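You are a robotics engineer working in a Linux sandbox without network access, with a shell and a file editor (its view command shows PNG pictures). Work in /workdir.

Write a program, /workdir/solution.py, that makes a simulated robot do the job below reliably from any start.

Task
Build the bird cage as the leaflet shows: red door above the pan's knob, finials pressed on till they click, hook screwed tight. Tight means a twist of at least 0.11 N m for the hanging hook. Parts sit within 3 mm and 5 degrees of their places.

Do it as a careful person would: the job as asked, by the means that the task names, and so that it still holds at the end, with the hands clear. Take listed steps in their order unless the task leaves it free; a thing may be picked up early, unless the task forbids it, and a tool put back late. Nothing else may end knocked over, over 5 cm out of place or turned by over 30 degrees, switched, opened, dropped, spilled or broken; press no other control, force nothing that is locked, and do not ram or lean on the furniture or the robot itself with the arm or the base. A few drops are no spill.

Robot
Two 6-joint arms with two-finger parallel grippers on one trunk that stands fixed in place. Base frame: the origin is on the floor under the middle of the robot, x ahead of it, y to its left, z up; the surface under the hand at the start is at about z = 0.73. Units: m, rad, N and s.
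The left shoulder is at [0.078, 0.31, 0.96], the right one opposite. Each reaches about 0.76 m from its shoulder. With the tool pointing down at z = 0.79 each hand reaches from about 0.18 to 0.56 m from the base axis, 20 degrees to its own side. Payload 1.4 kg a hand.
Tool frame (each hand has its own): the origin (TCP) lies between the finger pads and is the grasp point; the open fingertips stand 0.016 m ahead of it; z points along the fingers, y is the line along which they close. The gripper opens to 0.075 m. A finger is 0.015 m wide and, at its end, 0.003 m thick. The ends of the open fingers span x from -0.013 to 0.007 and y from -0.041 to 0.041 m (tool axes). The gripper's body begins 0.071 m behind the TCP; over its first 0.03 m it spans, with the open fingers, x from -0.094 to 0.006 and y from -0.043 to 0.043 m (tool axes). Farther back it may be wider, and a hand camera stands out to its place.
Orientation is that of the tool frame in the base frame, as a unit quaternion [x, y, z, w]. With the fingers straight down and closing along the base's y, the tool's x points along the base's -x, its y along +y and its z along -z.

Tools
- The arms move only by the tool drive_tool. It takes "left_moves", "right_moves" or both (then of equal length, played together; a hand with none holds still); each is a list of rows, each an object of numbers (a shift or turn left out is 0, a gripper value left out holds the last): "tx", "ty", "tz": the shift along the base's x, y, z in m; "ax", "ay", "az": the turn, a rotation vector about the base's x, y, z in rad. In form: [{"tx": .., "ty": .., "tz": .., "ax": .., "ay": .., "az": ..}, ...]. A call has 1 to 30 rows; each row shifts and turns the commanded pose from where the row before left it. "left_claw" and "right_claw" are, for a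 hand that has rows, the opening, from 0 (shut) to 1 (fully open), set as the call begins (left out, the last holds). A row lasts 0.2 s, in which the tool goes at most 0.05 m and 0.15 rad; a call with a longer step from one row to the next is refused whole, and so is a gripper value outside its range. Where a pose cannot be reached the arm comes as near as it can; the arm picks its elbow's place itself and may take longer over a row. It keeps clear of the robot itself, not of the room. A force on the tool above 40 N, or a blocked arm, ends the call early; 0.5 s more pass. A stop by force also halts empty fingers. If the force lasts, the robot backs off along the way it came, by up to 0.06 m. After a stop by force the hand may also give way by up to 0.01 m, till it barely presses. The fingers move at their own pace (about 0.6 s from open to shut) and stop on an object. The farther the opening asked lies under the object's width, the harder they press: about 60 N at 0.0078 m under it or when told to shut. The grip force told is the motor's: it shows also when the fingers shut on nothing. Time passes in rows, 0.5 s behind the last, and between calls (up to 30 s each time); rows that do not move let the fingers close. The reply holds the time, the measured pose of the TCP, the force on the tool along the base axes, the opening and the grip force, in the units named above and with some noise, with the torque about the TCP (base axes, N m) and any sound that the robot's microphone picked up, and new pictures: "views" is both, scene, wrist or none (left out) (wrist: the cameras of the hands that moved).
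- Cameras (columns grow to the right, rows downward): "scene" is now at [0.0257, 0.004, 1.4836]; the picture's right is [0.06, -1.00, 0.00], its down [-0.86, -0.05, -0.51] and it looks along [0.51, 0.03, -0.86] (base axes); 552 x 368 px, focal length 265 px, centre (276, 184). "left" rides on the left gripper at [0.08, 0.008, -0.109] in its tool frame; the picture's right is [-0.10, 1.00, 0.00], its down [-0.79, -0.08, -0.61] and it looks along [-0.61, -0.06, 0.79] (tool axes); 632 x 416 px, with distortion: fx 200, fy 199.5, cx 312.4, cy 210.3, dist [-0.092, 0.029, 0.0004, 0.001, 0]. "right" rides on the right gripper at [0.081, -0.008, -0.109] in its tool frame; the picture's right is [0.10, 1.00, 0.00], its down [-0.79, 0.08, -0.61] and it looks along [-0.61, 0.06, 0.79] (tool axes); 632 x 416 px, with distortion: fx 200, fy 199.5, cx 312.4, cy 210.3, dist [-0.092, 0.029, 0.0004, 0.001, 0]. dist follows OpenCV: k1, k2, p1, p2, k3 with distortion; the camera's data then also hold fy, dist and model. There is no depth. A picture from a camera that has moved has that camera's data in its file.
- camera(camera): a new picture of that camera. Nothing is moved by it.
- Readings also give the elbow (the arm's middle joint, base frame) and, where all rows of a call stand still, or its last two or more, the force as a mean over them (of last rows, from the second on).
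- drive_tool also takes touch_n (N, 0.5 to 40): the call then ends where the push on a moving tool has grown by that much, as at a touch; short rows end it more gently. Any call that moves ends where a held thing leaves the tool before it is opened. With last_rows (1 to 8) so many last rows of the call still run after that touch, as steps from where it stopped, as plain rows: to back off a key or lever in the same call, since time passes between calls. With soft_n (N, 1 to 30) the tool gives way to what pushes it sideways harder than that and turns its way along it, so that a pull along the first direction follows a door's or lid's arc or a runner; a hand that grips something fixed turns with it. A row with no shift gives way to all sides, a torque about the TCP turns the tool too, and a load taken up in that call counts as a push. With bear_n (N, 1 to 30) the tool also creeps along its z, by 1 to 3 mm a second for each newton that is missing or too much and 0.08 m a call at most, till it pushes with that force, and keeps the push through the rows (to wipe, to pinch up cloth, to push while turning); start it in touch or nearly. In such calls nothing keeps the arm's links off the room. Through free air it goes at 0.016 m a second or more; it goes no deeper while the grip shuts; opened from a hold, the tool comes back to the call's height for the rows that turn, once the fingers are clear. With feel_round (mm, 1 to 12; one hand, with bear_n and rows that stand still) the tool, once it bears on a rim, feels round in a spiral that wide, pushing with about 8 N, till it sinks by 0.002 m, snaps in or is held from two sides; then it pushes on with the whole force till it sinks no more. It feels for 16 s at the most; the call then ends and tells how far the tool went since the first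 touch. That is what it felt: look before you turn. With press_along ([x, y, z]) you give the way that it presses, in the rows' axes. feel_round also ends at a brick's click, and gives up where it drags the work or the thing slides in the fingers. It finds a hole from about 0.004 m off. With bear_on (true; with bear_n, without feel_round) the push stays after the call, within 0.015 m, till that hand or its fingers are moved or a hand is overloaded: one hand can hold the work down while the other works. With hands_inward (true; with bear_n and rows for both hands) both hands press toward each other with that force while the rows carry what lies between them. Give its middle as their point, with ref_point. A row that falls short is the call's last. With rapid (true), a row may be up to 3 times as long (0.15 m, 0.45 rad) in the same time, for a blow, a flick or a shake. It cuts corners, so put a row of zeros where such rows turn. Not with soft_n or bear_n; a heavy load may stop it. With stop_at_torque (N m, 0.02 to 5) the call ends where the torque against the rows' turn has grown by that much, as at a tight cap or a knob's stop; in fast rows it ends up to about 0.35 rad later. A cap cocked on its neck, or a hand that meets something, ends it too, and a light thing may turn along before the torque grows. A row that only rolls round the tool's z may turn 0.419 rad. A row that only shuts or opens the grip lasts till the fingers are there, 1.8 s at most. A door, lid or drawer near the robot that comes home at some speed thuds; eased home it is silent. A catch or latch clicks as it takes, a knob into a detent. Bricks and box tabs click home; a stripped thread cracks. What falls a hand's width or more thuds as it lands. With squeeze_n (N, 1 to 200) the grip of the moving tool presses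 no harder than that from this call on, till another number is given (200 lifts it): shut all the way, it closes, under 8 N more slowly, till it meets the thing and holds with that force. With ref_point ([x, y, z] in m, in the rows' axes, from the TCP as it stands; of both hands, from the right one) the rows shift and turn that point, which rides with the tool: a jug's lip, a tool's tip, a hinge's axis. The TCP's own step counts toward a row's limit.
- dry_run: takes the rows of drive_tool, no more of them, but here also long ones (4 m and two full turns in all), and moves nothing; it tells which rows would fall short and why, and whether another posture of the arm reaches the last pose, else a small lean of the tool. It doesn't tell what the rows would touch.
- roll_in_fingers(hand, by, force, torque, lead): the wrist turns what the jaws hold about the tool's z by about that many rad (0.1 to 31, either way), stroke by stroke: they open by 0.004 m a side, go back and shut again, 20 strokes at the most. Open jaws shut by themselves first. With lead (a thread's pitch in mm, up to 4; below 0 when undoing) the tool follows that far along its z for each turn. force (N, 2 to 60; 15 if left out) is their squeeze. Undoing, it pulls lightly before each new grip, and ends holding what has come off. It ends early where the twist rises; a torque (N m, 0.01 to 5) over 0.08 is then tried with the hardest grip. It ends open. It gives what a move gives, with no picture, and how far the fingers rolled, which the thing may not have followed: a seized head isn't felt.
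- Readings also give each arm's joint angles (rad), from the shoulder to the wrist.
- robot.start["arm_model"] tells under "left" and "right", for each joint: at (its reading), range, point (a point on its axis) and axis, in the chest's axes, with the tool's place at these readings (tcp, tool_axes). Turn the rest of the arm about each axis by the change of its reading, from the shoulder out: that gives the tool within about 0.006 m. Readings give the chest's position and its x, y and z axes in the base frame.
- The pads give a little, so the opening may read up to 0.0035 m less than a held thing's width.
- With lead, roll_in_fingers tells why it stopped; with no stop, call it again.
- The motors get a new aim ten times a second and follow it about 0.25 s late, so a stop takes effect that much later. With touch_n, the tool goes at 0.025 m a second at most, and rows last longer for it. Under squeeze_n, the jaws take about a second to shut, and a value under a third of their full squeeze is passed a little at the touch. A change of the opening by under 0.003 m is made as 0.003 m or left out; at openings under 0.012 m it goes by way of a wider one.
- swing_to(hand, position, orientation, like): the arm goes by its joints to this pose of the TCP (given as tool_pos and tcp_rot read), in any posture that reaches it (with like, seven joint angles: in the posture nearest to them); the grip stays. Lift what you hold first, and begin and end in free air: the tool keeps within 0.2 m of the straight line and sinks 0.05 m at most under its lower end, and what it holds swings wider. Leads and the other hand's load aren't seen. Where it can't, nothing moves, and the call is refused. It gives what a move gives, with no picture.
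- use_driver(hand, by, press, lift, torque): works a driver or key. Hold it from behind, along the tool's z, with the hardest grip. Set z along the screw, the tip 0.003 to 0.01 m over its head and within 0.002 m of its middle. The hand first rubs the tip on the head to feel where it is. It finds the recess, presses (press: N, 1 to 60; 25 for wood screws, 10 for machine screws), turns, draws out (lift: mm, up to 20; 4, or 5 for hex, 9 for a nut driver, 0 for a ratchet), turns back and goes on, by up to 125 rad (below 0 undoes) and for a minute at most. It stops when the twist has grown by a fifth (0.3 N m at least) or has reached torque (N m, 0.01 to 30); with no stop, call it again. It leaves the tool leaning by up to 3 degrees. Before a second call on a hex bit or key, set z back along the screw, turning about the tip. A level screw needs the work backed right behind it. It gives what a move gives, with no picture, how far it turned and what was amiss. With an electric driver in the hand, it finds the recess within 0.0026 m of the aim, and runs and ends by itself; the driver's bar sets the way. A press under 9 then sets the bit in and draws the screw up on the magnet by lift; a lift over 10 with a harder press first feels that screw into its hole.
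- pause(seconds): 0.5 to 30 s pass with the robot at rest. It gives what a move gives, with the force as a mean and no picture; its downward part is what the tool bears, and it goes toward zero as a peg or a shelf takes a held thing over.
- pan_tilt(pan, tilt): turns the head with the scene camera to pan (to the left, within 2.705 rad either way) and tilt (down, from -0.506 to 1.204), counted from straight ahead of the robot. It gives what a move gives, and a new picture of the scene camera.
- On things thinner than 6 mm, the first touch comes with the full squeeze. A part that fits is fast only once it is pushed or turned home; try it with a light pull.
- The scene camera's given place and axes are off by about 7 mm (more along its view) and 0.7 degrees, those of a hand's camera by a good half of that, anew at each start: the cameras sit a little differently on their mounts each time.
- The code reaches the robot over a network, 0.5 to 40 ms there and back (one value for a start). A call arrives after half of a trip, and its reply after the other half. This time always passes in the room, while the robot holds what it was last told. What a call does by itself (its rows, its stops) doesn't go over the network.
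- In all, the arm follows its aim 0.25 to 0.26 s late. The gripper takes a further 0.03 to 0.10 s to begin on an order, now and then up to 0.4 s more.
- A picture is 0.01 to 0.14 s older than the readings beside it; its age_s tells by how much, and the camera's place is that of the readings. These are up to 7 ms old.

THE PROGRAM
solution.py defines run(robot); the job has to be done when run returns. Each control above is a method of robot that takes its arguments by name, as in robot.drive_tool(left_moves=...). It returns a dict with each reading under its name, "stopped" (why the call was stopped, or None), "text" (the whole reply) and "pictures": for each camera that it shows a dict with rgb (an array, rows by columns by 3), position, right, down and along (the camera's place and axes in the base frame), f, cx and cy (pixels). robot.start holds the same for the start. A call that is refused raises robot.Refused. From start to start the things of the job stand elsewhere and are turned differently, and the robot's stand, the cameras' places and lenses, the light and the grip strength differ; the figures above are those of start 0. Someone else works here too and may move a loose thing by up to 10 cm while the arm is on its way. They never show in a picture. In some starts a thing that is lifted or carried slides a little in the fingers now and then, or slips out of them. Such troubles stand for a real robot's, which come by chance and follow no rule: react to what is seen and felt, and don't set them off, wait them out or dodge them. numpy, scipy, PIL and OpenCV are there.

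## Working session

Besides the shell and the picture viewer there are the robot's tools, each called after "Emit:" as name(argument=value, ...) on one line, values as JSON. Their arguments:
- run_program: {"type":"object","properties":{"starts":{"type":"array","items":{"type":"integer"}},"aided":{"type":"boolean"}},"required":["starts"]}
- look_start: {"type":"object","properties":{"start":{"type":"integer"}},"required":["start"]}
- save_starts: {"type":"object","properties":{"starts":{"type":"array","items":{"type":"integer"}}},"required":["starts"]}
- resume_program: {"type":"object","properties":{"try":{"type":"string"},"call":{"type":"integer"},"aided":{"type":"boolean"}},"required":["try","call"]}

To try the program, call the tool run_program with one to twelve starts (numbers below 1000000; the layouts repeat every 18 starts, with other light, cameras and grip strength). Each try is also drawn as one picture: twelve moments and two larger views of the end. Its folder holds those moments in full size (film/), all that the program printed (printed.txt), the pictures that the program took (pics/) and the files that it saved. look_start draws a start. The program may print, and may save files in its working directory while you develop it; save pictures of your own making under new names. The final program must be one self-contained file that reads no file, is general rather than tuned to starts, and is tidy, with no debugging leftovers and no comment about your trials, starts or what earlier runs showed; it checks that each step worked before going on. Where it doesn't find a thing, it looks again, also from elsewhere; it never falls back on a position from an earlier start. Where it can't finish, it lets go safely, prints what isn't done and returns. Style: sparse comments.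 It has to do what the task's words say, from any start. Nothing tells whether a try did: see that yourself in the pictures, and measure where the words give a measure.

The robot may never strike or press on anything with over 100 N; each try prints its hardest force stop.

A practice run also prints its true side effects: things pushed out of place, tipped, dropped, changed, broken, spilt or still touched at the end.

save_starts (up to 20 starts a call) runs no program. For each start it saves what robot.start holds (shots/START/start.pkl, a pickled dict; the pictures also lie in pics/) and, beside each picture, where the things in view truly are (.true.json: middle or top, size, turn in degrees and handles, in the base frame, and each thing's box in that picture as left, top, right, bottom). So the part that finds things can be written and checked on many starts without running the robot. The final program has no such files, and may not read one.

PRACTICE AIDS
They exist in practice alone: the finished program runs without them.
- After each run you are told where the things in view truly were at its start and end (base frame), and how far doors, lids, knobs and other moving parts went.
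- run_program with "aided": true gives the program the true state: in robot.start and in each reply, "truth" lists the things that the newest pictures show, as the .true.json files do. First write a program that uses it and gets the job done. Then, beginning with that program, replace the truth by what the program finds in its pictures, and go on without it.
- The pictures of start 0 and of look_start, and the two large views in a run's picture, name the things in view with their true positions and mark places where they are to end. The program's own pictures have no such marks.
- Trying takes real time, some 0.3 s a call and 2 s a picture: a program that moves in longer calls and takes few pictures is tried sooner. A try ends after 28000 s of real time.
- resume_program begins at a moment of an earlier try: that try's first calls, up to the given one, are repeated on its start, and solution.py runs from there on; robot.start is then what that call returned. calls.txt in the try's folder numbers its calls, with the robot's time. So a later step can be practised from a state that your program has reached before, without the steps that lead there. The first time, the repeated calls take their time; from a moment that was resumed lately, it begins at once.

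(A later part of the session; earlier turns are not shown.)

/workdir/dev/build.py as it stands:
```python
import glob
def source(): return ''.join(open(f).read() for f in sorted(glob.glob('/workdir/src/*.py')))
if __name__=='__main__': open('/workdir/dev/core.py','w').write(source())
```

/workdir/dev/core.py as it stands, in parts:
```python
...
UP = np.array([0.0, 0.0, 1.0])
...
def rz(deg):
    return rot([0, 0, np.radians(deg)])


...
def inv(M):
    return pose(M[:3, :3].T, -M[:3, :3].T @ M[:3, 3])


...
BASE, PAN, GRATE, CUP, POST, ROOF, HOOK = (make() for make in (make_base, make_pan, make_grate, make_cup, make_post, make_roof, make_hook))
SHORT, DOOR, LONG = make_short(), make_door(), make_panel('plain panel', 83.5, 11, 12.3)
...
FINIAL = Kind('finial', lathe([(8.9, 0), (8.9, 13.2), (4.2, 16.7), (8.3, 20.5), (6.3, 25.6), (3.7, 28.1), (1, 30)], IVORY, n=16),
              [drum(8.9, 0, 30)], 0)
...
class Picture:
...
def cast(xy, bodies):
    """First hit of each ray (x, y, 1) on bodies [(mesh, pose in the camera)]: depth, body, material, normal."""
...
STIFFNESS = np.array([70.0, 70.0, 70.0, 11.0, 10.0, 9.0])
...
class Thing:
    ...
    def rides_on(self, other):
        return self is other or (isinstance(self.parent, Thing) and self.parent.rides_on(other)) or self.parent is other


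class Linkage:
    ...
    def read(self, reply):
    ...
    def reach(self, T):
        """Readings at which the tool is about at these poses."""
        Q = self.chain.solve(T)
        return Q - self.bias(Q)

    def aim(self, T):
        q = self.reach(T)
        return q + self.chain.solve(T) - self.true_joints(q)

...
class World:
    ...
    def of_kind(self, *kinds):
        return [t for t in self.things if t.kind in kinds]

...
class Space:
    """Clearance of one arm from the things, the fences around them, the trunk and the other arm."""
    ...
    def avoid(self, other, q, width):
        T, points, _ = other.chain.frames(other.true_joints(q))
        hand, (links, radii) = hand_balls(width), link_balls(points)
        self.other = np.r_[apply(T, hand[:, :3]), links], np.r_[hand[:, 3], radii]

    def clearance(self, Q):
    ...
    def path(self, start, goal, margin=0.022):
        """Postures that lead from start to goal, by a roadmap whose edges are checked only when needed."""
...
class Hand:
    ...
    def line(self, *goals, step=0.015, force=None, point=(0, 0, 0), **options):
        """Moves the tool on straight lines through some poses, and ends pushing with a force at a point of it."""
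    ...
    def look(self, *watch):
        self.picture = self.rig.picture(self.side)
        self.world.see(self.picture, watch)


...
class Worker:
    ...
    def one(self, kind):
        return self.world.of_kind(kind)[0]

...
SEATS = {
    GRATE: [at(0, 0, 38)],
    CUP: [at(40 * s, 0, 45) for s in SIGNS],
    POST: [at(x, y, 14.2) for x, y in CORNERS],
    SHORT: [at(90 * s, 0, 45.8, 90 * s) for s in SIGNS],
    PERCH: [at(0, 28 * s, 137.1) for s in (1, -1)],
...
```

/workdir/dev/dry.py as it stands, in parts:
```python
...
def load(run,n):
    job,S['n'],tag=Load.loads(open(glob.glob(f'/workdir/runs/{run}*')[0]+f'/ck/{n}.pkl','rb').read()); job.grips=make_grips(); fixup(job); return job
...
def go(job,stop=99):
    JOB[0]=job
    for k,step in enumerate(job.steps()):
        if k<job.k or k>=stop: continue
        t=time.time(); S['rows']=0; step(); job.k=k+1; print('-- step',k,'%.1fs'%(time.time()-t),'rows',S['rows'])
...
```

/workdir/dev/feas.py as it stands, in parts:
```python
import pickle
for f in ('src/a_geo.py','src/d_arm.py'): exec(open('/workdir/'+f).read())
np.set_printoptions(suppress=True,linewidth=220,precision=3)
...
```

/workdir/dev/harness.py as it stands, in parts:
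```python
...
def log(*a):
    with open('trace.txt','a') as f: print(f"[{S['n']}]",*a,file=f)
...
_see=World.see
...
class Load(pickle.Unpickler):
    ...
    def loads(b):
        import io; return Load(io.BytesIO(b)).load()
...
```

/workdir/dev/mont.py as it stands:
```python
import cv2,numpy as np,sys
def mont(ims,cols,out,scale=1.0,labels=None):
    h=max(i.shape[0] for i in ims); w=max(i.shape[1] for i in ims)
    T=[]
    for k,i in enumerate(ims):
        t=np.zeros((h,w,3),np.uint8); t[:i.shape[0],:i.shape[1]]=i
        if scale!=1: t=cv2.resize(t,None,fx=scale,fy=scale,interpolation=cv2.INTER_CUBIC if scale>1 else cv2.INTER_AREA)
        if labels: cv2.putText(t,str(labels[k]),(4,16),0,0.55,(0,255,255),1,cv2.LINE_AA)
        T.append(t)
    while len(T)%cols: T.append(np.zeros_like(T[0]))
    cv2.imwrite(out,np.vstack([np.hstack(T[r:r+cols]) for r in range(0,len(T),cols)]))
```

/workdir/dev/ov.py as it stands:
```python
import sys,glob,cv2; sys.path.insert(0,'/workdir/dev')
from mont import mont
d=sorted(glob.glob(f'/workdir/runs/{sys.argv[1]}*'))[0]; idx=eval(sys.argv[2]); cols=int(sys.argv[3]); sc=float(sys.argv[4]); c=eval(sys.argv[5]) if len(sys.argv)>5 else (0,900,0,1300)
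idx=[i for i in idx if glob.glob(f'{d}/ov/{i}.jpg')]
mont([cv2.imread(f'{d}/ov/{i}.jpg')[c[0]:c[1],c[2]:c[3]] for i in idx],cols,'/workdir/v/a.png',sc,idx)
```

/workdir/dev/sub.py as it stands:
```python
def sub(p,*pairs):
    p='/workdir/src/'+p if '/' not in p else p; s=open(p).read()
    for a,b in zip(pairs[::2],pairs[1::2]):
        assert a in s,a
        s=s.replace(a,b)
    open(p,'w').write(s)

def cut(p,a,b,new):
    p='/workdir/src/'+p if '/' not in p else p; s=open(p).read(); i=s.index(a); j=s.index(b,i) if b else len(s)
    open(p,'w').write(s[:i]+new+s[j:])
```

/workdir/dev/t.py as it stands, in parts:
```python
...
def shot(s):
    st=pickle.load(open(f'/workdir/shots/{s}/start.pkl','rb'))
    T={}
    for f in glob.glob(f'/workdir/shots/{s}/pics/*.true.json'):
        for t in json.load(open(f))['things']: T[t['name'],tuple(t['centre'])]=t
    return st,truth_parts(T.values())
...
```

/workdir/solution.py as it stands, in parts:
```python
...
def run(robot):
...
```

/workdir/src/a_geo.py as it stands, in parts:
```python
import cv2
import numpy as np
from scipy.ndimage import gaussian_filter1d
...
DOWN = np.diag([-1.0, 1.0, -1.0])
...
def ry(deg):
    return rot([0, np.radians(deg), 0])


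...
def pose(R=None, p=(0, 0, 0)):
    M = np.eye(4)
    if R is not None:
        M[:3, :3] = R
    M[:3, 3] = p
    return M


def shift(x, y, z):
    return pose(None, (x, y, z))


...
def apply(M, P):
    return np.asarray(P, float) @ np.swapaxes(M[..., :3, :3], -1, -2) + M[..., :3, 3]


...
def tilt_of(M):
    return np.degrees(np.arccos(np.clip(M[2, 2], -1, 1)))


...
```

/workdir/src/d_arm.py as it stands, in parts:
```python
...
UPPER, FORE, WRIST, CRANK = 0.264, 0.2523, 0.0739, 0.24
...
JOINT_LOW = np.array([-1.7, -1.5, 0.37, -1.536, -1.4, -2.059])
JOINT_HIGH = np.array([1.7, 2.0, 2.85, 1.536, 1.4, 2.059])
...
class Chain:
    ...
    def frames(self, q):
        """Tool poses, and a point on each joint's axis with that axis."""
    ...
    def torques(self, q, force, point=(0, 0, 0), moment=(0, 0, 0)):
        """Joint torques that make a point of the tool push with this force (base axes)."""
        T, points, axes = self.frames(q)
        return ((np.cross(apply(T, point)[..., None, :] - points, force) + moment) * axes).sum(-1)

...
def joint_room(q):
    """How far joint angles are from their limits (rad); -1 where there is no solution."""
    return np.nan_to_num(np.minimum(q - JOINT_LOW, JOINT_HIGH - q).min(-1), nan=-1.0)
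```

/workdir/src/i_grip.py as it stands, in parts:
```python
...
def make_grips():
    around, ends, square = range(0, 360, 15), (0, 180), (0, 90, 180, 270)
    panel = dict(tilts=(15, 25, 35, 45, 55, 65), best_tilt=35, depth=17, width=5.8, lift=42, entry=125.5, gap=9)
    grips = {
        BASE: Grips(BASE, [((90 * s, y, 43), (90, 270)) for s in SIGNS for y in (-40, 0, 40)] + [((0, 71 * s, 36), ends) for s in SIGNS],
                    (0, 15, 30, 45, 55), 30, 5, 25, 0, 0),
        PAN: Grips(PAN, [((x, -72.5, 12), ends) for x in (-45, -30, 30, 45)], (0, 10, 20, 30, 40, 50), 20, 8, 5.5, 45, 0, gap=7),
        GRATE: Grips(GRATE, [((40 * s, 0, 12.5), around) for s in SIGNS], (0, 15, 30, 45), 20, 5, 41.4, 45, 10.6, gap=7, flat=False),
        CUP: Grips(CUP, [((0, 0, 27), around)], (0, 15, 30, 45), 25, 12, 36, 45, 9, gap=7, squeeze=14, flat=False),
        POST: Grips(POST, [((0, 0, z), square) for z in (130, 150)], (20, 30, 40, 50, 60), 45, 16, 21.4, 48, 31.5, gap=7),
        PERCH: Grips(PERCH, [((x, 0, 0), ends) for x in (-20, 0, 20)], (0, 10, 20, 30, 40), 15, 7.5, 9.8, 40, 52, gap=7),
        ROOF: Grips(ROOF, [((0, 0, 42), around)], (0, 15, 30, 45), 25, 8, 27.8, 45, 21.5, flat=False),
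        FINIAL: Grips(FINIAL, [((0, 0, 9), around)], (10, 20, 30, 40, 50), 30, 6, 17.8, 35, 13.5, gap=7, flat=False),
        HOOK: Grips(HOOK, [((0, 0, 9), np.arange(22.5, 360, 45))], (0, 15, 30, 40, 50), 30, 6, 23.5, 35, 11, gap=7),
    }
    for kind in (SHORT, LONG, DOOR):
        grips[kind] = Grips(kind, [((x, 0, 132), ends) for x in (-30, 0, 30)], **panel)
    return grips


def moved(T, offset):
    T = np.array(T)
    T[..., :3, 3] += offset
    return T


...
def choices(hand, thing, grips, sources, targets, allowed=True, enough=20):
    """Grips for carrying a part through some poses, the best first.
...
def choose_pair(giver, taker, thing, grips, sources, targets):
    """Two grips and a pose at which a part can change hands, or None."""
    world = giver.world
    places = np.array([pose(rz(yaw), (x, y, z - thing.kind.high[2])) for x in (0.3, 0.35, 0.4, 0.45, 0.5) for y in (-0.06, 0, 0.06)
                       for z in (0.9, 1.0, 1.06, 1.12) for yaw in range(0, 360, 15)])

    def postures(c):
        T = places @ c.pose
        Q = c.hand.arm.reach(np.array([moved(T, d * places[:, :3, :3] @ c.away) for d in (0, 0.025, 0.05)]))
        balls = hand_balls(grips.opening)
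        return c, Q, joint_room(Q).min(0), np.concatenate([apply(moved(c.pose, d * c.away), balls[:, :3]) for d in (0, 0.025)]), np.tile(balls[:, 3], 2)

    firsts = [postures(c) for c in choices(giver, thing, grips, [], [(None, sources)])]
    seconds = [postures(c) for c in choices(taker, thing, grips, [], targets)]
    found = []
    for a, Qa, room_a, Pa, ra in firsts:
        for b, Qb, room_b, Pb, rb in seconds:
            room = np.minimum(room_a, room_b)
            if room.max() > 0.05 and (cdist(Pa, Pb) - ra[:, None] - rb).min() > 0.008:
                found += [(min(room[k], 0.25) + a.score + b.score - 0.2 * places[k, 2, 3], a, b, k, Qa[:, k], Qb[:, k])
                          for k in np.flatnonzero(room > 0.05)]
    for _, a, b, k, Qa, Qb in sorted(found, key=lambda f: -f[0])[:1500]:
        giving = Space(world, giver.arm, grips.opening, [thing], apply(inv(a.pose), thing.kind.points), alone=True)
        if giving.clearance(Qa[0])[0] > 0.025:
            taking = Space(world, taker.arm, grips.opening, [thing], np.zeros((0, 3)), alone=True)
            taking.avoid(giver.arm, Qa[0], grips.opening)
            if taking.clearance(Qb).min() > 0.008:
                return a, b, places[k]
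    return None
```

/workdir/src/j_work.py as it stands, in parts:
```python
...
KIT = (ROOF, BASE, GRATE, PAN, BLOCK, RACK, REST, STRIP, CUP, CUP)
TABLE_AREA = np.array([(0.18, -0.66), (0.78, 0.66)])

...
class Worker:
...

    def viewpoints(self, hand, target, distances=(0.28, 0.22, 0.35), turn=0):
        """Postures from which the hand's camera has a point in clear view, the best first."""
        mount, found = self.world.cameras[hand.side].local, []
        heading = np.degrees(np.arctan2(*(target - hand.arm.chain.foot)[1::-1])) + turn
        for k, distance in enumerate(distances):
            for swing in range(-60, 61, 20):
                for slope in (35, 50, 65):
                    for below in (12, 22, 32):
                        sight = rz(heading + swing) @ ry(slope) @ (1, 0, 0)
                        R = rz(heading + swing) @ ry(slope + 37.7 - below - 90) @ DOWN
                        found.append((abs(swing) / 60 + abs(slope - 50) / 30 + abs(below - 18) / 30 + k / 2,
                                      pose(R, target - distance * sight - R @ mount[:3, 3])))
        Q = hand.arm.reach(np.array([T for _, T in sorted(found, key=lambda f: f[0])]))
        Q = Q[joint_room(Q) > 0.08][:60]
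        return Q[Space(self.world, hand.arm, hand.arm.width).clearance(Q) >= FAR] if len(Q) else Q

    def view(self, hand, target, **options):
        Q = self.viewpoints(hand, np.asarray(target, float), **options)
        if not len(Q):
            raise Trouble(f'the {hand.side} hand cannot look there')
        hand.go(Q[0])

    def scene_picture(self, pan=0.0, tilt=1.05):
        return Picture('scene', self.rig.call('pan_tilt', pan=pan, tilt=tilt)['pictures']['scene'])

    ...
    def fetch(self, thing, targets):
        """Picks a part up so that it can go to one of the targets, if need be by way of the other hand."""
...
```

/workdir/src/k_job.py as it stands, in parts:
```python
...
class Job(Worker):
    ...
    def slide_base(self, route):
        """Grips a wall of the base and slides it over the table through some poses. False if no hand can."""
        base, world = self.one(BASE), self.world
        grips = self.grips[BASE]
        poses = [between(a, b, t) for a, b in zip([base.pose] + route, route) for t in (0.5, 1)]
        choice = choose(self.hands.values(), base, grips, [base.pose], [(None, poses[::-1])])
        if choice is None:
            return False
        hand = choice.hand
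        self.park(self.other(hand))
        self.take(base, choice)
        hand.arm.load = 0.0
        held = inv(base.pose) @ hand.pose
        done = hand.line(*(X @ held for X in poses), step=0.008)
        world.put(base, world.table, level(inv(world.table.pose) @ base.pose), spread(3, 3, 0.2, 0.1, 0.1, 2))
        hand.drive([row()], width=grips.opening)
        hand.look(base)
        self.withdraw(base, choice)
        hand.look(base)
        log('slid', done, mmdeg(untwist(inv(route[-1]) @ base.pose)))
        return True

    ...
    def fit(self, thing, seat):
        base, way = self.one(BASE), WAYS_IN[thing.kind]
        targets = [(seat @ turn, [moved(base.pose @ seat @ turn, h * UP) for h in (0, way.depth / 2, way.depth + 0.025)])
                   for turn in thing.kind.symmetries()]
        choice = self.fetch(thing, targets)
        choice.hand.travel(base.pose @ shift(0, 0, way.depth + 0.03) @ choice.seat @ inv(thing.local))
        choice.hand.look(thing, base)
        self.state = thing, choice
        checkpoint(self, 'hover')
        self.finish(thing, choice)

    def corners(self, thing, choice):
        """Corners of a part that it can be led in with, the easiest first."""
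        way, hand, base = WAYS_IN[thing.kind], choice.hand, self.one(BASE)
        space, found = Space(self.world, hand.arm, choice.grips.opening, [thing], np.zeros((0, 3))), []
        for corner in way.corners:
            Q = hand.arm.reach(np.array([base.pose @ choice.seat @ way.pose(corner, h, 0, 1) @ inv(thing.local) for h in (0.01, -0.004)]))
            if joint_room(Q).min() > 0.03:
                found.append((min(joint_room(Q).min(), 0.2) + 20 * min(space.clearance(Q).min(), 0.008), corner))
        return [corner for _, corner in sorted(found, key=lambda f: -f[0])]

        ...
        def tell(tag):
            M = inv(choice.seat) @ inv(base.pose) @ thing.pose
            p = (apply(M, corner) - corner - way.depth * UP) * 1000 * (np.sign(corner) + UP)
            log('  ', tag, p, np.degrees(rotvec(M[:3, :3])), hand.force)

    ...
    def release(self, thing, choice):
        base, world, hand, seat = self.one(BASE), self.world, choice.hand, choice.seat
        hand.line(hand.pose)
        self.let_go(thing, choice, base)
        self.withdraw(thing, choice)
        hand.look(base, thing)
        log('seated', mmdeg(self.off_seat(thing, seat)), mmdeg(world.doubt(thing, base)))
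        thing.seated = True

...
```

View /workdir/v/a.png

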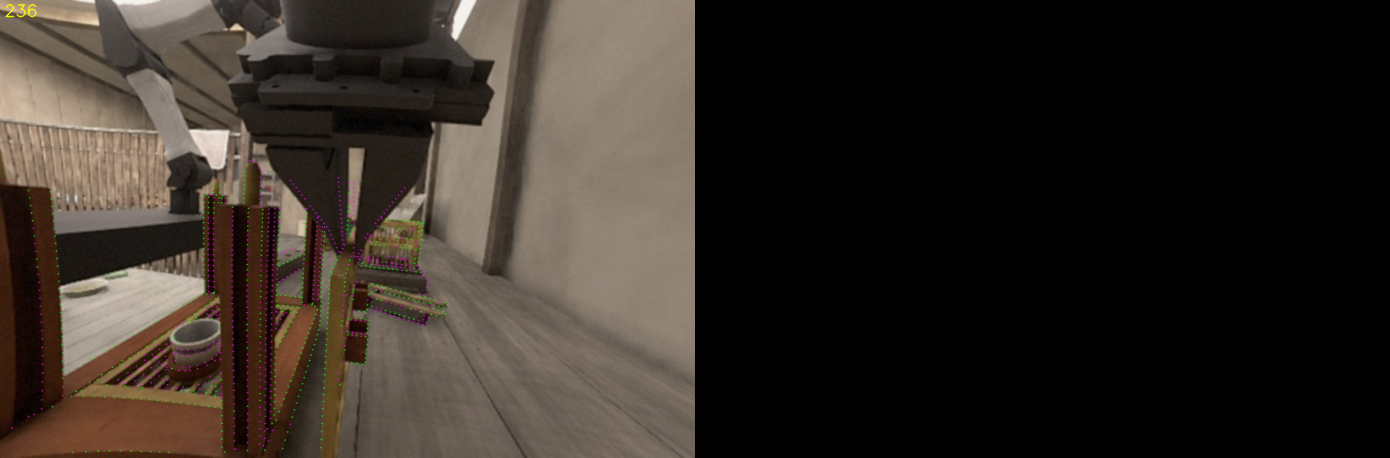

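```bash
cd /workdir && cat > /tmp/d.py <<'E'
import sys; sys.path.insert(0,'/workdir/dev')
from dry import *
np.set_printoptions(precision=3)
w,cam,data,watch=Load.loads(pickle.load(open('/workdir/runs/011_start22/ov/236.pkl','rb')))
th=watch[0]; arm=w.arms['right']; base=w.of_kind(BASE)[0]
T=base.pose@shift(0,0,.1397+.03)@SEATS[SHORT][0]@inv(th.local); g=arm.aim(T); print(arm.q,g,joint_room(g))
sp=Space(w,arm,arm.width); print(sp.clearance([arm.q,g])); t=time.time(); print(sp.path(arm.q,g),time.time()-t)
E
python3 /tmp/d.py
```

```text
[ 0.362  0.709  1.267  0.789  0.705 -1.117] [nan nan nan nan nan nan] -1.0
[0.019   nan]Traceback (most recent call last):
  File "/tmp/d.py", line 7, in <module>
    sp=Space(w,arm,arm.width); print(sp.clearance([arm.q,g])); t=time.time(); print(sp.path(arm.q,g),time.time()-t)
                                                                                    ~~~~~~~^^^^^^^^^
  File "/workdir/dev/core.py", line 1157, in path
    if edge_free(start, goal):
       ~~~~~~~~~^^^^^^^^^^^^^
  File "/workdir/dev/core.py", line 1154, in edge_free
    Q = np.linspace(a, b, 3 + int(np.linalg.norm((b - a) * JOINT_SPAN) / 0.012))
                              ~~~^^^^^^^^^^^^^^^^^^^^^^^^^^^^^^^^^^^^^^^^^^^^^^
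ValueError: cannot convert float NaN to integer
```

```bash
cd /workdir && python3 - <<'E'
import sys; sys.path.insert(0,'/workdir/dev')
from sub import *
sub('d_arm.py',"    return np.nan_to_num(np.minimum(q - JOINT_LOW, JOINT_HIGH - q).min(-1), nan=-1.0)",
"    stretch = 0.43 * (q[..., 2] - CRANK) ** 2 - 0.005\n    return np.nan_to_num(np.minimum(np.minimum(q - JOINT_LOW, JOINT_HIGH - q).min(-1), stretch), nan=-1.0)")
sub('i_grip.py',"[((x, 0, 132), ends) for x in (-30, 0, 30)]","[((x, 0, 132), ends) for x in (-40, -20, 0, 20, 40)]")
E
cat > /tmp/d.py <<'E'
import sys; sys.path.insert(0,'/workdir/dev')
from dry import *
np.set_printoptions(precision=2)
job=load('010',216); w=job.world; base=job.one(BASE); w.fences=[]
for a in w.arms.values(): a.errors[:]=0
w.things=[t for t in w.things if t.rides_on(base) or t.kind is SHORT]
th=job.one(SHORT); g=job.grips[SHORT]
for yaw in (-90,-75):
  for x in (.34,.36,.38,.40,.42,.44):
    out=[]
    for y in (-.04,-.02,0,.02,.04):
        base.local=pose(rz(yaw),(x,y,0)); r=[]
        for side,seat,sg in (('right',SEATS[SHORT][0],-1),('left',SEATS[SHORT][1],1)):
            P=[moved(base.pose@seat,h*UP) for h in (0,.07,.168)]
            cs=choices(job.hands[side],th,g,[],[(seat,P)],allowed=g.frames[:,0,0]*sg>0)
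            rm=[(joint_room(job.hands[side].arm.reach(np.array(P)@c.pose)).min(),round(180-tilt_of(c.pose)),round(c.frame[0,3]*1000)) for c in cs]
            r.append('%.2f %2d %3d'%max(rm) if rm else '     -     ')
        out.append(' / '.join(r))
    print(yaw,x,' | '.join(out))
for s in range(18):
    st,P=shot(s) if 0 else (None,None)
E
python3 /tmp/d.py; python3 - <<'E'
exec(open('/workdir/dev/t.py').read())
for s in range(18):
    st,P=shot(s); lo=np.concatenate([apply(M,k.points) for k,M in P]).min(0); b=[M for k,M in P if k is BASE][0]
    print(s,b[:2,3].round(3),lo[0].round(3),end=' ; ')
E
```

```text
-90 0.34 0.45 65 -20 / 0.20 65  20 | 0.44 65 -20 / 0.31 65  20 | 0.43 65 -20 / 0.42 65  20 | 0.32 65 -20 / 0.44 65  20 | 0.20 65 -20 / 0.45 65  20
-90 0.36 0.48 65 -20 / 0.18 65  20 | 0.47 65 -20 / 0.33 65 -20 | 0.41 65 -20 / 0.41 65  20 | 0.33 65  20 / 0.47 65  20 | 0.19 65 -20 / 0.48 65  20
-90 0.38 0.51 65 -20 / 0.20 65 -20 | 0.49 65 -20 / 0.33 65 -40 | 0.43 65  20 / 0.42 65 -20 | 0.33 65  40 / 0.48 65  20 | 0.20 65  20 / 0.51 65  20
-90 0.4 0.55 65 -20 / 0.20 65 -40 | 0.47 65  20 / 0.31 65 -40 | 0.43 65  40 / 0.42 65 -40 | 0.32 65  40 / 0.47 65 -20 | 0.20 65  40 / 0.54 65  20
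-90 0.42 0.51 65  20 / 0.18 65 -40 | 0.49 65  20 / 0.29 65 -40 | 0.41 65  40 / 0.41 65 -40 | 0.30 65  40 / 0.48 65 -20 | 0.19 65  40 / 0.51 65 -20
-90 0.44 0.55 65  20 / 0.16 65 -40 | 0.49 65  40 / 0.27 65 -40 | 0.38 65  40 / 0.38 65 -40 | 0.27 65  40 / 0.48 65 -40 | 0.16 65  40 / 0.54 65 -20
-75 0.34 0.62 55 -40 /      -      | 0.58 55 -20 /      -      | 0.53 65 -20 / 0.06 65  20 | 0.51 65 -20 / 0.18 65  20 | 0.49 65 -20 / 0.29 65  20
-75 0.36 0.64 55 -20 /      -      | 0.60 65 -20 /      -      | 0.57 65 -20 / 0.05 65  20 | 0.55 65 -20 / 0.16 65  20 | 0.50 65 -20 / 0.28 65  20
-75 0.38 0.67 65 -20 /      -      | 0.64 65 -20 /      -      | 0.62 65 -20 /      -      | 0.57 65 -20 / 0.14 65  20 | 0.50 65  20 / 0.25 65  20
-75 0.4 0.71 65 -20 /      -      | 0.69 65 -20 /      -      | 0.64 65 -20 /      -      | 0.57 65  20 / 0.11 65  20 | 0.55 65  20 / 0.22 65  20
-75 0.42 0.76 65 -20 /      -      | 0.69 65 -20 /      -      | 0.63 65  20 /      -      | 0.61 65  20 / 0.08 65 -20 | 0.55 65  40 / 0.19 65 -20
-75 0.44 0.73 65  20 /      -      | 0.70 65  20 /      -      | 0.68 65  20 /      -      | 0.62 65  40 / 0.05 65 -40 | 0.55 65  40 / 0.16 65 -40
0 [0.59 0.08] 0.306 ; 1 [0.49 0.08] 0.22 ; 2 [0.6  0.06] 0.285 ; 3 [0.49 0.08] 0.21 ; 4 [0.54 0.03] 0.27 ; 5 [0.49 0.08] 0.223 ; 6 [0.54 0.03] 0.271 ; 7 [0.54 0.08] 0.283 ; 8 [ 0.49 -0.07] 0.209 ; 9 [ 0.5  -0.03] 0.213 ; 10 [ 0.54 -0.02] 0.279 ; 11 [0.49 0.08] 0.224 ; 12 [ 0.49 -0.02] 0.22 ; 13 [0.49 0.13] 0.228 ; 14 [0.49 0.03] 0.222 ; 15 [ 0.54 -0.07] 0.281 ; 16 [ 0.49 -0.02] 0.2 ; 17 [0.59 0.08] 0.325 ; 
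```

```bash
cd /workdir && python3 - <<'E'
import sys; sys.path.insert(0,'/workdir/dev')
from sub import *
cut('j_work.py','    def viewpoints(','    def scene_picture(','''    def view(self, hand, points, distance=0.24, slope=45, facing=None, postures=()):
        """Takes a hand's camera to where it sees these points, clear of some postures of the other arm. False if it cannot."""
        world, mount, target = self.world, self.world.cameras[hand.side].local, np.mean(points, 0)
        heading = np.degrees(np.arctan2(*(target - hand.arm.chain.foot)[1::-1]))
        costs, eyes = [], []
        for swing, steeper, below, farther in product(range(-75, 76, 15), (-15, 0, 15), (12, 24), (0, 0.05, 0.11)):
            sight = rz(heading + swing) @ ry(slope + steeper) @ (1, 0, 0)
            R = rz(heading + swing) @ ry(slope + steeper + CAMERA_TILT - below - 90) @ DOWN
            askew = abs(swing) / 100 if facing is None else 3 * (1 - abs(sight @ facing)) + abs(swing) / 300
            costs.append(askew + abs(steeper) / 50 + farther * 8)
            eyes.append(pose(R, target - (distance + farther) * sight - R @ mount[:3, 3]) @ mount)
        Q, other = hand.arm.reach(np.array(eyes) @ inv(mount)), self.other(hand).arm
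        order = [k for k in np.argsort(costs) if joint_room(Q[k]) > 0.08][:120]
        space = Space(world, hand.arm, hand.arm.width, alone=True)
        for q in (other.q, *postures):
            space.avoid(other, q, other.width)
            order = [k for k, gap in zip(order, space.clearance(Q[order])) if gap >= 0.035] if order else []
        bodies = [(t.kind.mesh, t.pose) for t in world.things] + other.bodies()

        def hidden(k):
            P = apply(inv(eyes[k]), points)
            return (cast(P[:, :2] / P[:, 2:], [(mesh, inv(eyes[k]) @ M) for mesh, M in bodies])[0] < P[:, 2] - 0.03).mean()

        for k in sorted(order[:25], key=lambda k: costs[k] + 3 * hidden(k))[:3]:
            if Space(world, hand.arm, hand.arm.width).path(hand.arm.q, Q[k]):
                hand.go(Q[k])
                return True
        return False

''')
sub('j_work.py',"TABLE_AREA =","CAMERA_TILT = 37.7\nTABLE_AREA =")
sub('a_geo.py',"import cv2\n","from itertools import product\n\nimport cv2\n")
sub('i_grip.py',"""            taking.avoid(giver.arm, Qa[0], grips.opening)
            if taking.clearance(Qb).min() > 0.008:
                return a, b, places[k]
""","""            if taking.clearance(Qb).min() > 0.03:
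                taking.avoid(giver.arm, Qa[0], grips.opening)
                if taking.clearance(Qb).min() > 0.008:
                    return a, b, places[k]
""","if giving.clearance(Qa[0])[0] > 0.025:","if giving.clearance(Qa[0])[0] > 0.035:","[:1500]:","[:4000]:")
sub('k_job.py',"""        done = hand.line(*(X @ held for X in poses), step=0.008)
""","""        done = hand.line(*(X @ held for X in poses), step=0.008, force=0 * UP)
        for _ in range(2):
            hand.line(route[-1] @ held @ inv(hand.pose) @ hand.aimed, step=0.005, force=0 * UP)
        hand.line(hand.pose, force=0 * UP)
""","for h in (0, way.depth / 2, way.depth + 0.025)","for h in (0, way.depth / 2, way.depth + 0.03)",
"""        choice.hand.look(thing, base)
        self.state""","""        choice.hand.look(thing, base)
        self.onlooker = None
        if thing.kind in (SHORT, LONG, DOOR):
            hand, onlooker = choice.hand, self.other(choice.hand)
            poses = [base.pose @ choice.seat @ way.pose(corner, h, 0, lean) for corner in way.corners[:2] for h, lean in ((0, 1), (-way.depth, 0))]
            points = apply(base.pose @ choice.seat, way.corners + (way.depth + 0.01) * UP)
            postures = [q for q in hand.arm.reach(np.array(poses) @ inv(thing.local)) if joint_room(q) > 0]
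            if self.view(onlooker, points, 0.21, 20, (base.pose @ choice.seat)[:3, 1], postures):
                self.onlooker = onlooker
                onlooker.look(thing, base)
        self.state""",
"""        hand.look(thing, base)
        tell('hover""","""        self.look(hand, thing)
        tell('hover""","""        hand.look(thing, base)
        tell('seen')""","""        self.look(hand, thing)
        tell('seen')""","""                hand.look(thing, base)
                off =""","""                self.look(hand, thing)
                off =""","""        hand.look(base, thing)
        log('seated'""","""        self.look(hand, thing)
        log('seated'""","    def corners(",'''    def look(self, hand, thing):
        for eye in (hand, self.onlooker):
            if eye:
                eye.look(self.one(BASE), thing)

    def corners(''',"        choice = self.fetch(thing, targets)\n        hand, way =","        choice, self.onlooker = self.fetch(thing, targets), None\n        hand, way =")
E
python3 dev/dry.py 010 216 | grep -v "^down\|^seated\|^perch"
```

```text
relay [0.3 0.1 0.9] -90.00000000000001
fit short panel left 0.25 tilt 35 [-40.   0. 132.] 0.0
fit short panel right 0.03 tilt 55 [ 20.   0. 132.] 180.0
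-- step 11 3.8s rows 191
fit short panel left 0.06 tilt 55 [ 20.   0. 132.] 0.0
-- step 12 0.9s rows 138
fit perch left 0.18 tilt 20 [20.  0.  0.] 180.0
-- step 13 1.1s rows 92
fit perch left 0.18 tilt 20 [20.  0.  0.] 180.0
-- step 14 0.5s rows 74
fit plain panel left 0.18 tilt 55 [  0.   0. 132.] 0.0
-- step 15 1.1s rows 112
fit door panel left 0.25 tilt 35 [-40.   0. 132.] 0.0
-- step 16 0.8s rows 123
fit roof right 0.24 tilt 30 [ 0.  0. 42.] -30.00000000000003
-- step 17 2.6s rows 76
```

Emit:
resume_program(try="010_start22", call=216, aided=true)

```text
start 22: the program ran to its end; ended at 640 s after 197 calls; force stops 0; side effects: none; picture: runs/012_start22/film.png
truly, at the start (base frame, m): cage base middle [0.544, 0.032, 0.753], turned -90.0 degrees; sliding pan middle [0.356, 0.019, 0.739], turned -1.0 degrees; floor grate middle [0.343, -0.203, 0.739], turned 78.0 degrees; feed cup middle [0.492, -0.453, 0.745], turned 63.0 degrees; feed cup middle [0.326, -0.435, 0.745], turned -89.0 degrees; grooved post middle [0.32, 0.407, 0.832], turned -98.0 degrees; grooved post middle [0.313, 0.356, 0.832], turned -98.0 degrees; grooved post middle [0.306, 0.304, 0.832], turned -98.0 degrees; grooved post middle [0.3, 0.253, 0.832], turned -98.0 degrees; door panel middle [0.574, 0.471, 0.807], turned -1.0 degrees; plain long panel middle [0.573, 0.419, 0.807], turned -1.0 degrees; short panel middle [0.572, 0.373, 0.807], turned -1.0 degrees; short panel middle [0.571, 0.321, 0.807], turned -1.0 degrees; perch middle [0.588, 0.231, 0.751], turned -113.0 degrees; perch middle [0.572, 0.194, 0.751], turned -113.0 degrees; cage roof middle [0.546, -0.223, 0.759], turned -81.0 degrees
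truly, at the end (base frame, m): cage base middle [0.382, 0.01, 0.753], turned -86.0 degrees; sliding pan middle [0.357, 0.01, 0.747], turned -86.0 degrees; floor grate middle [0.381, 0.01, 0.776], turned 94.0 degrees; feed cup middle [0.384, -0.03, 0.79], turned 81.0 degrees; feed cup middle [0.379, 0.05, 0.79], turned -42.0 degrees; grooved post middle [0.305, 0.095, 0.84], turned 94.0 degrees; grooved post middle [0.317, -0.085, 0.841], turned 93.0 degrees; grooved post middle [0.446, 0.105, 0.841], turned -176.0 degrees; grooved post middle [0.457, -0.075, 0.84], turned -176.0 degrees; door panel middle [0.311, 0.006, 0.845], turned -86.0 degrees; plain long panel middle [0.452, 0.016, 0.845], turned -86.0 degrees; short panel middle [0.387, -0.074, 0.846], turned 4.0 degrees; short panel middle [0.375, 0.094, 0.846], turned -176.0 degrees; perch middle [0.352, 0.008, 0.867], turned -176.0 degrees; perch middle [0.409, 0.012, 0.867], turned -176.0 degrees; cage roof middle [0.382, 0.011, 0.946], turned -86.0 degrees
```

```bash
cd /workdir && grep -v "drive_tool\|see " runs/012_start22/trace.txt | cut -c1-130; grep "stopped\|heard\|click\|thud" runs/012_start22/trace.txt | cut -c1-120
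```

```text
[216] relay [0.3 0.1 0.9] -90.00000000000001
[216] fit short panel left 0.25 tilt 35 [-40.   0. 132.] 0.0
[216] fit short panel right 0.03 tilt 55 [ 20.   0. 132.] 180.0
[240] == checkpoint hover real 62
[243]    hover [-1.  1.] [-2.9 -0.8  2.3] [-9.5 -1.8  0.1] [-0.5  0.5 -0.1]
[244]    dip [-1.9 -3.  -2.6] [-10.1  -1.6   0.2] [0.2 0.5 1.6]
[245]    slid [ 0.8  2.5 -3. ] [-9.6 -1.6 -0.2] [-1.2 -0.7  1. ]
[246]    up [ -4.2   3.9 -18.1] [ 1.2 -1.7  0.1] [-0.1 -0.5  0.3]
[249]    seen [ -3.3   2.4 -17.2] [ 1.3 -1.4  0.3] [ 0.7  0.2 -0.2]
[252] down [-0.7 -0.1  0.3 -0.1  0.1 -0.1]
[257] seated [-1.   0.1  0.3 -0.1  0.3  0. ] [0.5 0.7 0.4 0.4 0.3 0.5]
[257] == checkpoint step 11 done real 111
[257] fit short panel left 0.06 tilt 55 [ 20.   0. 132.] 0.0
[270] == checkpoint hover real 141
[273]    hover [-1.  1.] [ 0.6 -0.3  3.8] [-9.5 -1.2 -0. ] [-0.8  0.3 -0.7]
[274]    dip [ 1.1  1.4 -5.4] [-9.5 -1.1  0. ] [ 1.1 -0.2  0.1]
[275]    slid [ 4.   4.  -6.9] [-8.9 -0.9 -0.3] [-1.4  1.9 -1.3]
[276]    up [  4.   4. -13.] [ 1.   0.7 -0.4] [ 0.1  1.2 -0.6]
[279]    seen [  2.    2.9 -11.6] [ 0.9  0.5 -0.1] [ 0.4  0.7 -1.6]
[282] down [-0.7 -0.9 -0.1 -0.1  0.1  0.2]
[287] seated [-0.6 -1.  -0.1 -0.   0.3  0.2] [0.6 0.5 0.4 0.3 0.3 0.4]
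[287] == checkpoint step 12 done real 192
[287] fit perch left 0.17 tilt 20 [20.  0.  0.] 180.0
[300] perch [ 0.1 -0.5 -1.2 -0.1  0.   0.2]
[302] perch [ 0.3 -0.2  0.1  0.4  0.1 -0.1]
[304] perch [ 0.8 -0.9 -1.1  0.2 -0.3 -0.3]
[306] down [ 0.1 -0.3  0.4 -0.2 -0.2 -0.1]
[310] seated [-0.4 -0.3  0.2 -0.4 -0.  -0.2] [0.7 0.5 0.9 0.8 0.7 0.4]
[310] == checkpoint step 13 done real 239
[310] fit perch left 0.17 tilt 20 [20.  0.  0.] 180.0
[322] perch [ 0.3 -1.   2.5  0.1  0.1  0. ]
[324] perch [-0.3 -1.4  0.5 -0.1  0.2 -0.1]
[326] perch [-1.4  1.6 -2.1 -0.2  0.2 -0.1]
[328] down [-0.1 -1.   0.3 -0.2  0.1 -0.1]
[332] seated [ 0.1 -1.7  0.6 -0.4  0.4 -0.2] [0.7 0.5 0.9 0.8 0.8 0.5]
[332] == checkpoint step 14 done real 283
[332] fit plain panel left 0.18 tilt 55 [  0.   0. 132.] 0.0
[344] == checkpoint hover real 310
[347]    hover [-1. -1.] [ 0.2 -0.5  1.1] [ 8.9 -1.3  0.1] [-0.2  0.   1.3]
[348]    dip [ 1.2  0.  -5.3] [ 9.5 -0.9  0.2] [ 0.6  0.5 -0.2]
[349]    slid [ 3.7  1.3 -7.4] [ 9.2 -0.6  0.3] [ 1.  -1.1 -0.5]
[350]    up [  4.8   2.7 -12.8] [-1.1  1.   0.5] [0.8 0.2 0.3]
[353]    seen [  2.    0.5 -12.5] [-0.8  0.5  0.4] [ 0.6 -0.2 -1.3]
[356] down [-0.3  0.5 -0.3 -0.1  0.1 -0. ]
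[361] seated [-0.5  1.7 -0.2  0.4  0.1 -0. ] [0.5 0.6 0.3 0.3 0.3 0.5]
[361] == checkpoint step 15 done real 377
[361] fit door panel left 0.25 tilt 35 [-40.   0. 132.] 0.0
[374] == checkpoint hover real 406
[377]    hover [-1. -1.] [0.8 0.4 3.9] [ 9.6 -0.9 -0.3] [ 1.1 -0.2 -0.2]
[378]    dip [ 0.   1.3 -5.1] [ 9.8 -1.1  0.1] [-0.5 -0.8 -0.2]
[379]    slid [ 3.2  4.3 -6.2] [ 9.3 -0.6  0.3] [ 1.1 -0.2  0.2]
[380]    up [  4.3   3.2 -11.9] [-0.4  0.9  0.4] [-0.4 -0.1 -1.6]
[383]    seen [ 1.2  0.7 -9.5] [-0.2  0.7 -0. ] [ 0.2 -0.5  1. ]
[386] down [-0.3 -0.   0.1  0.1 -0.1  0.2]
[391] seated [ 0.7 -0.3  0.6 -0.1 -0.  -0. ] [0.7 0.5 0.5 0.3 0.5 0.4]
[391] == checkpoint step 16 done real 469
[391] fit roof right 0.24 tilt 30 [ 0.  0. 42.] -30.00000000000003
[402] == checkpoint hover real 494
[404]    hover [-1. -1.] [1.7 0.4 6.2] [-0.2  0.  -0.1] [-0.2  0.  -1.9]
[405]    dip [ 0.7 -2.3 -3.6] [ 0.3  0.  -0.1] [ 0.6 -0.1 -0.7]
[407]    seen [-0.3 -3.3 -7.8] [ 0.5 -0.   0.1] [ 0.1  0.5 -1.7]
[409] down [-0.4  0.5  2.2 -0.1  0.3 -0. ]
[413] seated [0.2 0.4 2.  0.1 0.3 0.2] [0.5 0.6 0.7 0.3 0.2 0.2]
[413] == checkpoint step 17 done real 518
[408] drive_tool r 5 {'touch_n': 5} t 636.0 F [0.1, -0.1, 1.0] w 27.1 stopped in row 5 (right hand): the force on the to
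```

```bash
cd /workdir && python3 dev/ov.py 012 "[242,376,391,413]" 2 0.6 "(60,832,100,1200)"; cat > /tmp/d.py <<'E'
import sys; sys.path.insert(0,'/workdir/dev')
from dry import *
import cProfile,pstats
def f():
  for n in (376,391,404,413):
    w,cam,data,watch=Load.loads(pickle.load(open(f'/workdir/runs/012_start22/ov/{n}.pkl','rb')))
    t=time.time(); pic=Picture(cam,data); harness._see(w,pic,watch); print(n,time.time()-t,len(w.cov))
cProfile.run('f()','/tmp/prof'); pstats.Stats('/tmp/prof').sort_stats('cumtime').print_stats(12)
E
python3 /tmp/d.py | cut -c1-150 | grep -v "^$"
```

```text
376 0.24301576614379883 228
391 0.27982091903686523 228
404 0.17310023307800293 228
413 0.20277070999145508 228
Fri Jan  1 20:12:54 2027    /tmp/prof
         286598 function calls (285149 primitive calls) in 0.905 seconds
   Ordered by: cumulative time
   List reduced from 286 to 12 due to restriction <12>
   ncalls  tottime  percall  cumtime  percall filename:lineno(function)
        1    0.000    0.000    0.905    0.905 {built-in method builtins.exec}
        1    0.000    0.000    0.905    0.905 <string>:1(<module>)
        1    0.000    0.000    0.905    0.905 /tmp/d.py:4(f)
        4    0.002    0.000    0.875    0.219 /workdir/dev/core.py:910(see)
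       16    0.001    0.000    0.517    0.032 /workdir/dev/core.py:867(outline)
        8    0.006    0.001    0.479    0.060 /workdir/dev/core.py:881(match)
       16    0.004    0.000    0.433    0.027 /workdir/dev/core.py:480(__init__)
        8    0.001    0.000    0.394    0.049 /workdir/dev/core.py:931(follow)
       16    0.179    0.011    0.375    0.023 /workdir/dev/core.py:440(cast)
       15    0.013    0.001    0.174    0.012 /workdir/dev/core.py:528(scan)
     7419    0.173    0.000    0.173    0.000 {method 'reduce' of 'numpy.ufunc' objects}
        9    0.050    0.006    0.143    0.016 /workdir/dev/core.py:574(search)
```

View /workdir/v/a.png

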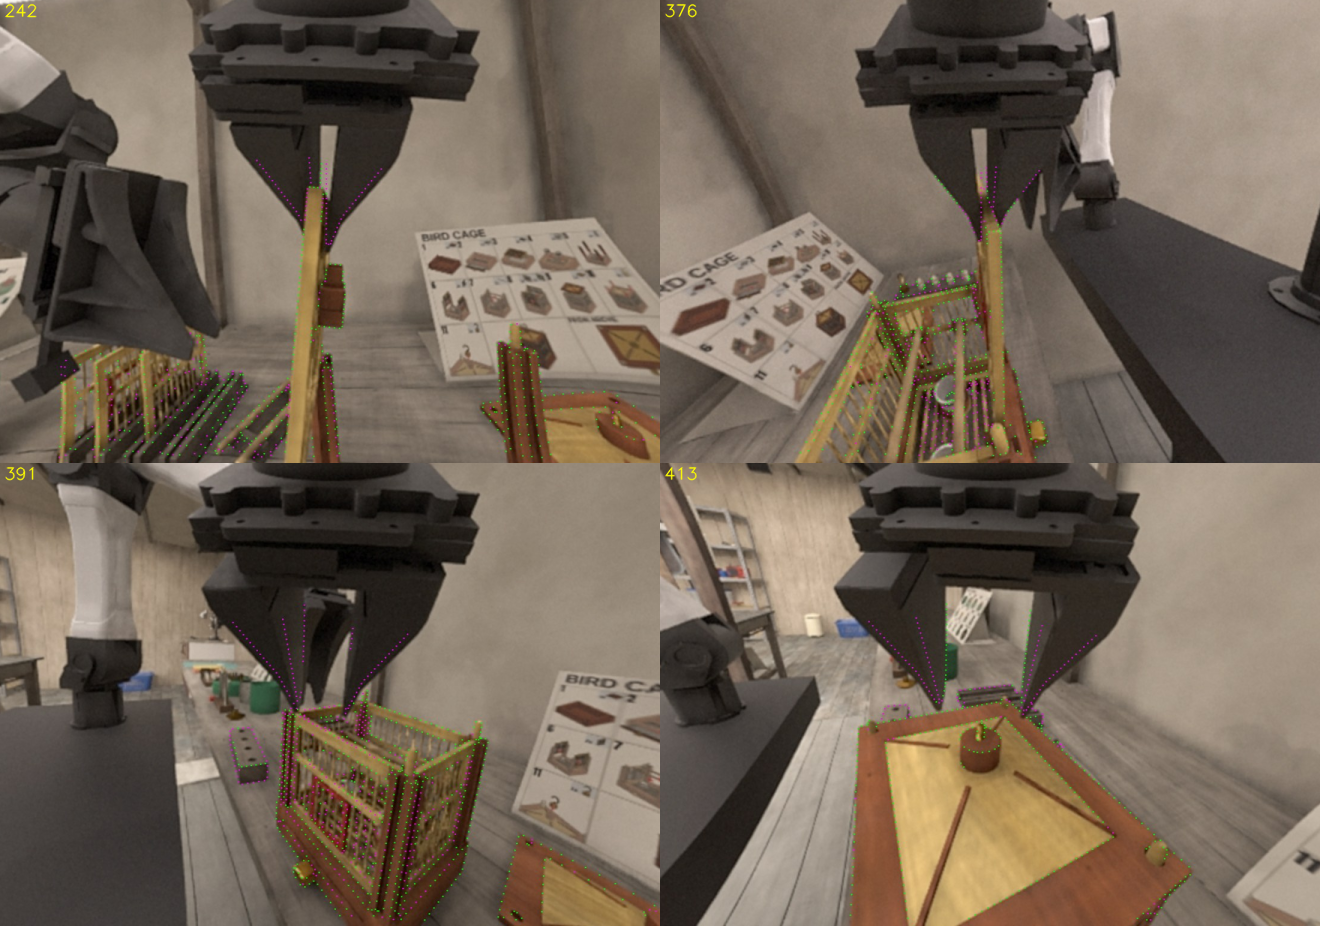

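```bash
cd /workdir && cat > /tmp/d.py <<'E'
import sys; sys.path.insert(0,'/workdir/dev')
from dry import *
np.set_printoptions(precision=2)
job=load('012',413); w=job.world; base=job.one(BASE)
for bx in (.36,.42):
  base.local=pose(rz(-90),(bx,0,0))
  for seat in SEATS[FINIAL]+SEATS[HOOK]:
    X=base.pose@seat; print(X[:3,3])
    for side in ('left','right'):
        arm=w.arms[side]; out=[]
        for tilt in (0,10,20,30,40,50):
            T=np.array([moved(pose(rz(a)@ry(-tilt)@DOWN),X[:3,3]+.009*UP) for a in range(0,360,15)])
            Q=arm.reach(T); st=arm.chain.torques(Q,-28*UP)/STIFFNESS
            r=np.minimum(joint_room(Q),joint_room(Q+st)); k=r.argmax()
            out.append('%d: %.2f az %d st %.2f'%(tilt,r[k],k*15,np.abs(st[k]).max()) if r[k]>0 else '%d: -'%tilt)
        print('   ',side,' | '.join(out))
E
python3 /tmp/d.py
```

```text
[ 0.43 -0.09  0.92]
    left 0: - | 10: - | 20: - | 30: 0.24 az 315 st 0.21 | 40: 0.53 az 315 st 0.31 | 50: 0.83 az 315 st 0.40
    right 0: 0.24 az 135 st 0.17 | 10: 0.37 az 60 st 0.17 | 20: 0.57 az 30 st 0.17 | 30: 0.75 az 30 st 0.24 | 40: 0.85 az 0 st 0.28 | 50: 0.74 az 75 st 0.27
[0.43 0.09 0.92]
    left 0: 0.25 az 75 st 0.16 | 10: 0.37 az 315 st 0.16 | 20: 0.57 az 330 st 0.16 | 30: 0.74 az 330 st 0.21 | 40: 0.84 az 0 st 0.26 | 50: 0.76 az 15 st 0.25
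    right 0: - | 10: - | 20: - | 30: 0.23 az 45 st 0.24 | 40: 0.52 az 45 st 0.34 | 50: 0.82 az 45 st 0.42
[ 0.29 -0.09  0.92]
    left 0: 0.16 az 45 st 0.17 | 10: 0.21 az 240 st 0.17 | 20: 0.47 az 300 st 0.17 | 30: 0.70 az 300 st 0.21 | 40: 0.79 az 270 st 0.26 | 50: 0.78 az 270 st 0.32
    right 0: 0.44 az 120 st 0.14 | 10: 0.58 az 45 st 0.12 | 20: 0.68 az 45 st 0.13 | 30: 0.65 az 90 st 0.16 | 40: 0.64 az 345 st 0.20 | 50: 0.58 az 105 st 0.25
[0.29 0.09 0.92]
    left 0: 0.42 az 225 st 0.12 | 10: 0.57 az 315 st 0.12 | 20: 0.67 az 315 st 0.12 | 30: 0.65 az 0 st 0.15 | 40: 0.64 az 15 st 0.17 | 50: 0.56 az 15 st 0.24
    right 0: 0.16 az 165 st 0.18 | 10: 0.20 az 120 st 0.18 | 20: 0.47 az 60 st 0.18 | 30: 0.67 az 75 st 0.23 | 40: 0.73 az 90 st 0.29 | 50: 0.77 az 90 st 0.35
[ 0.36 -0.    0.96]
    left 0: 0.09 az 60 st 0.16 | 10: 0.23 az 315 st 0.16 | 20: 0.42 az 315 st 0.16 | 30: 0.59 az 315 st 0.21 | 40: 0.77 az 315 st 0.31 | 50: 0.76 az 285 st 0.32
    right 0: 0.09 az 150 st 0.17 | 10: 0.23 az 45 st 0.17 | 20: 0.42 az 45 st 0.17 | 30: 0.60 az 45 st 0.24 | 40: 0.78 az 45 st 0.33 | 50: 0.76 az 75 st 0.35
[ 0.49 -0.09  0.92]
    left 0: - | 10: - | 20: - | 30: - | 40: 0.26 az 315 st 0.30 | 50: 0.55 az 315 st 0.39
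    right 0: 0.07 az 270 st 0.19 | 10: 0.05 az 90 st 0.19 | 20: 0.31 az 30 st 0.19 | 30: 0.60 az 30 st 0.24 | 40: 0.87 az 30 st 0.33 | 50: 0.90 az 60 st 0.34
[0.49 0.09 0.92]
    left 0: 0.08 az 90 st 0.18 | 10: 0.05 az 270 st 0.19 | 20: 0.32 az 330 st 0.18 | 30: 0.61 az 330 st 0.21 | 40: 0.87 az 330 st 0.31 | 50: 0.86 az 0 st 0.35
    right 0: - | 10: - | 20: - | 30: - | 40: 0.25 az 45 st 0.34 | 50: 0.54 az 45 st 0.42
[ 0.35 -0.09  0.92]
    left 0: 0.03 az 60 st 0.19 | 10: - | 20: 0.27 az 300 st 0.19 | 30: 0.55 az 300 st 0.21 | 40: 0.82 az 300 st 0.30 | 50: 0.87 az 285 st 0.36
    right 0: 0.39 az 315 st 0.14 | 10: 0.53 az 30 st 0.14 | 20: 0.66 az 30 st 0.14 | 30: 0.75 az 60 st 0.22 | 40: 0.73 az 345 st 0.19 | 50: 0.64 az 90 st 0.22
[0.35 0.09 0.92]
    left 0: 0.38 az 60 st 0.14 | 10: 0.53 az 330 st 0.14 | 20: 0.65 az 330 st 0.14 | 30: 0.75 az 300 st 0.19 | 40: 0.72 az 15 st 0.16 | 50: 0.63 az 15 st 0.21
    right 0: 0.02 az 300 st 0.19 | 10: - | 20: 0.26 az 60 st 0.19 | 30: 0.55 az 60 st 0.24 | 40: 0.79 az 75 st 0.31 | 50: 0.87 az 90 st 0.33
[ 0.42 -0.    0.96]
    left 0: - | 10: - | 20: 0.25 az 315 st 0.18 | 30: 0.52 az 315 st 0.21 | 40: 0.73 az 315 st 0.31 | 50: 0.89 az 345 st 0.35
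    right 0: - | 10: - | 20: 0.24 az 45 st 0.19 | 30: 0.52 az 45 st 0.24 | 40: 0.74 az 45 st 0.33 | 50: 0.88 az 60 st 0.39
```

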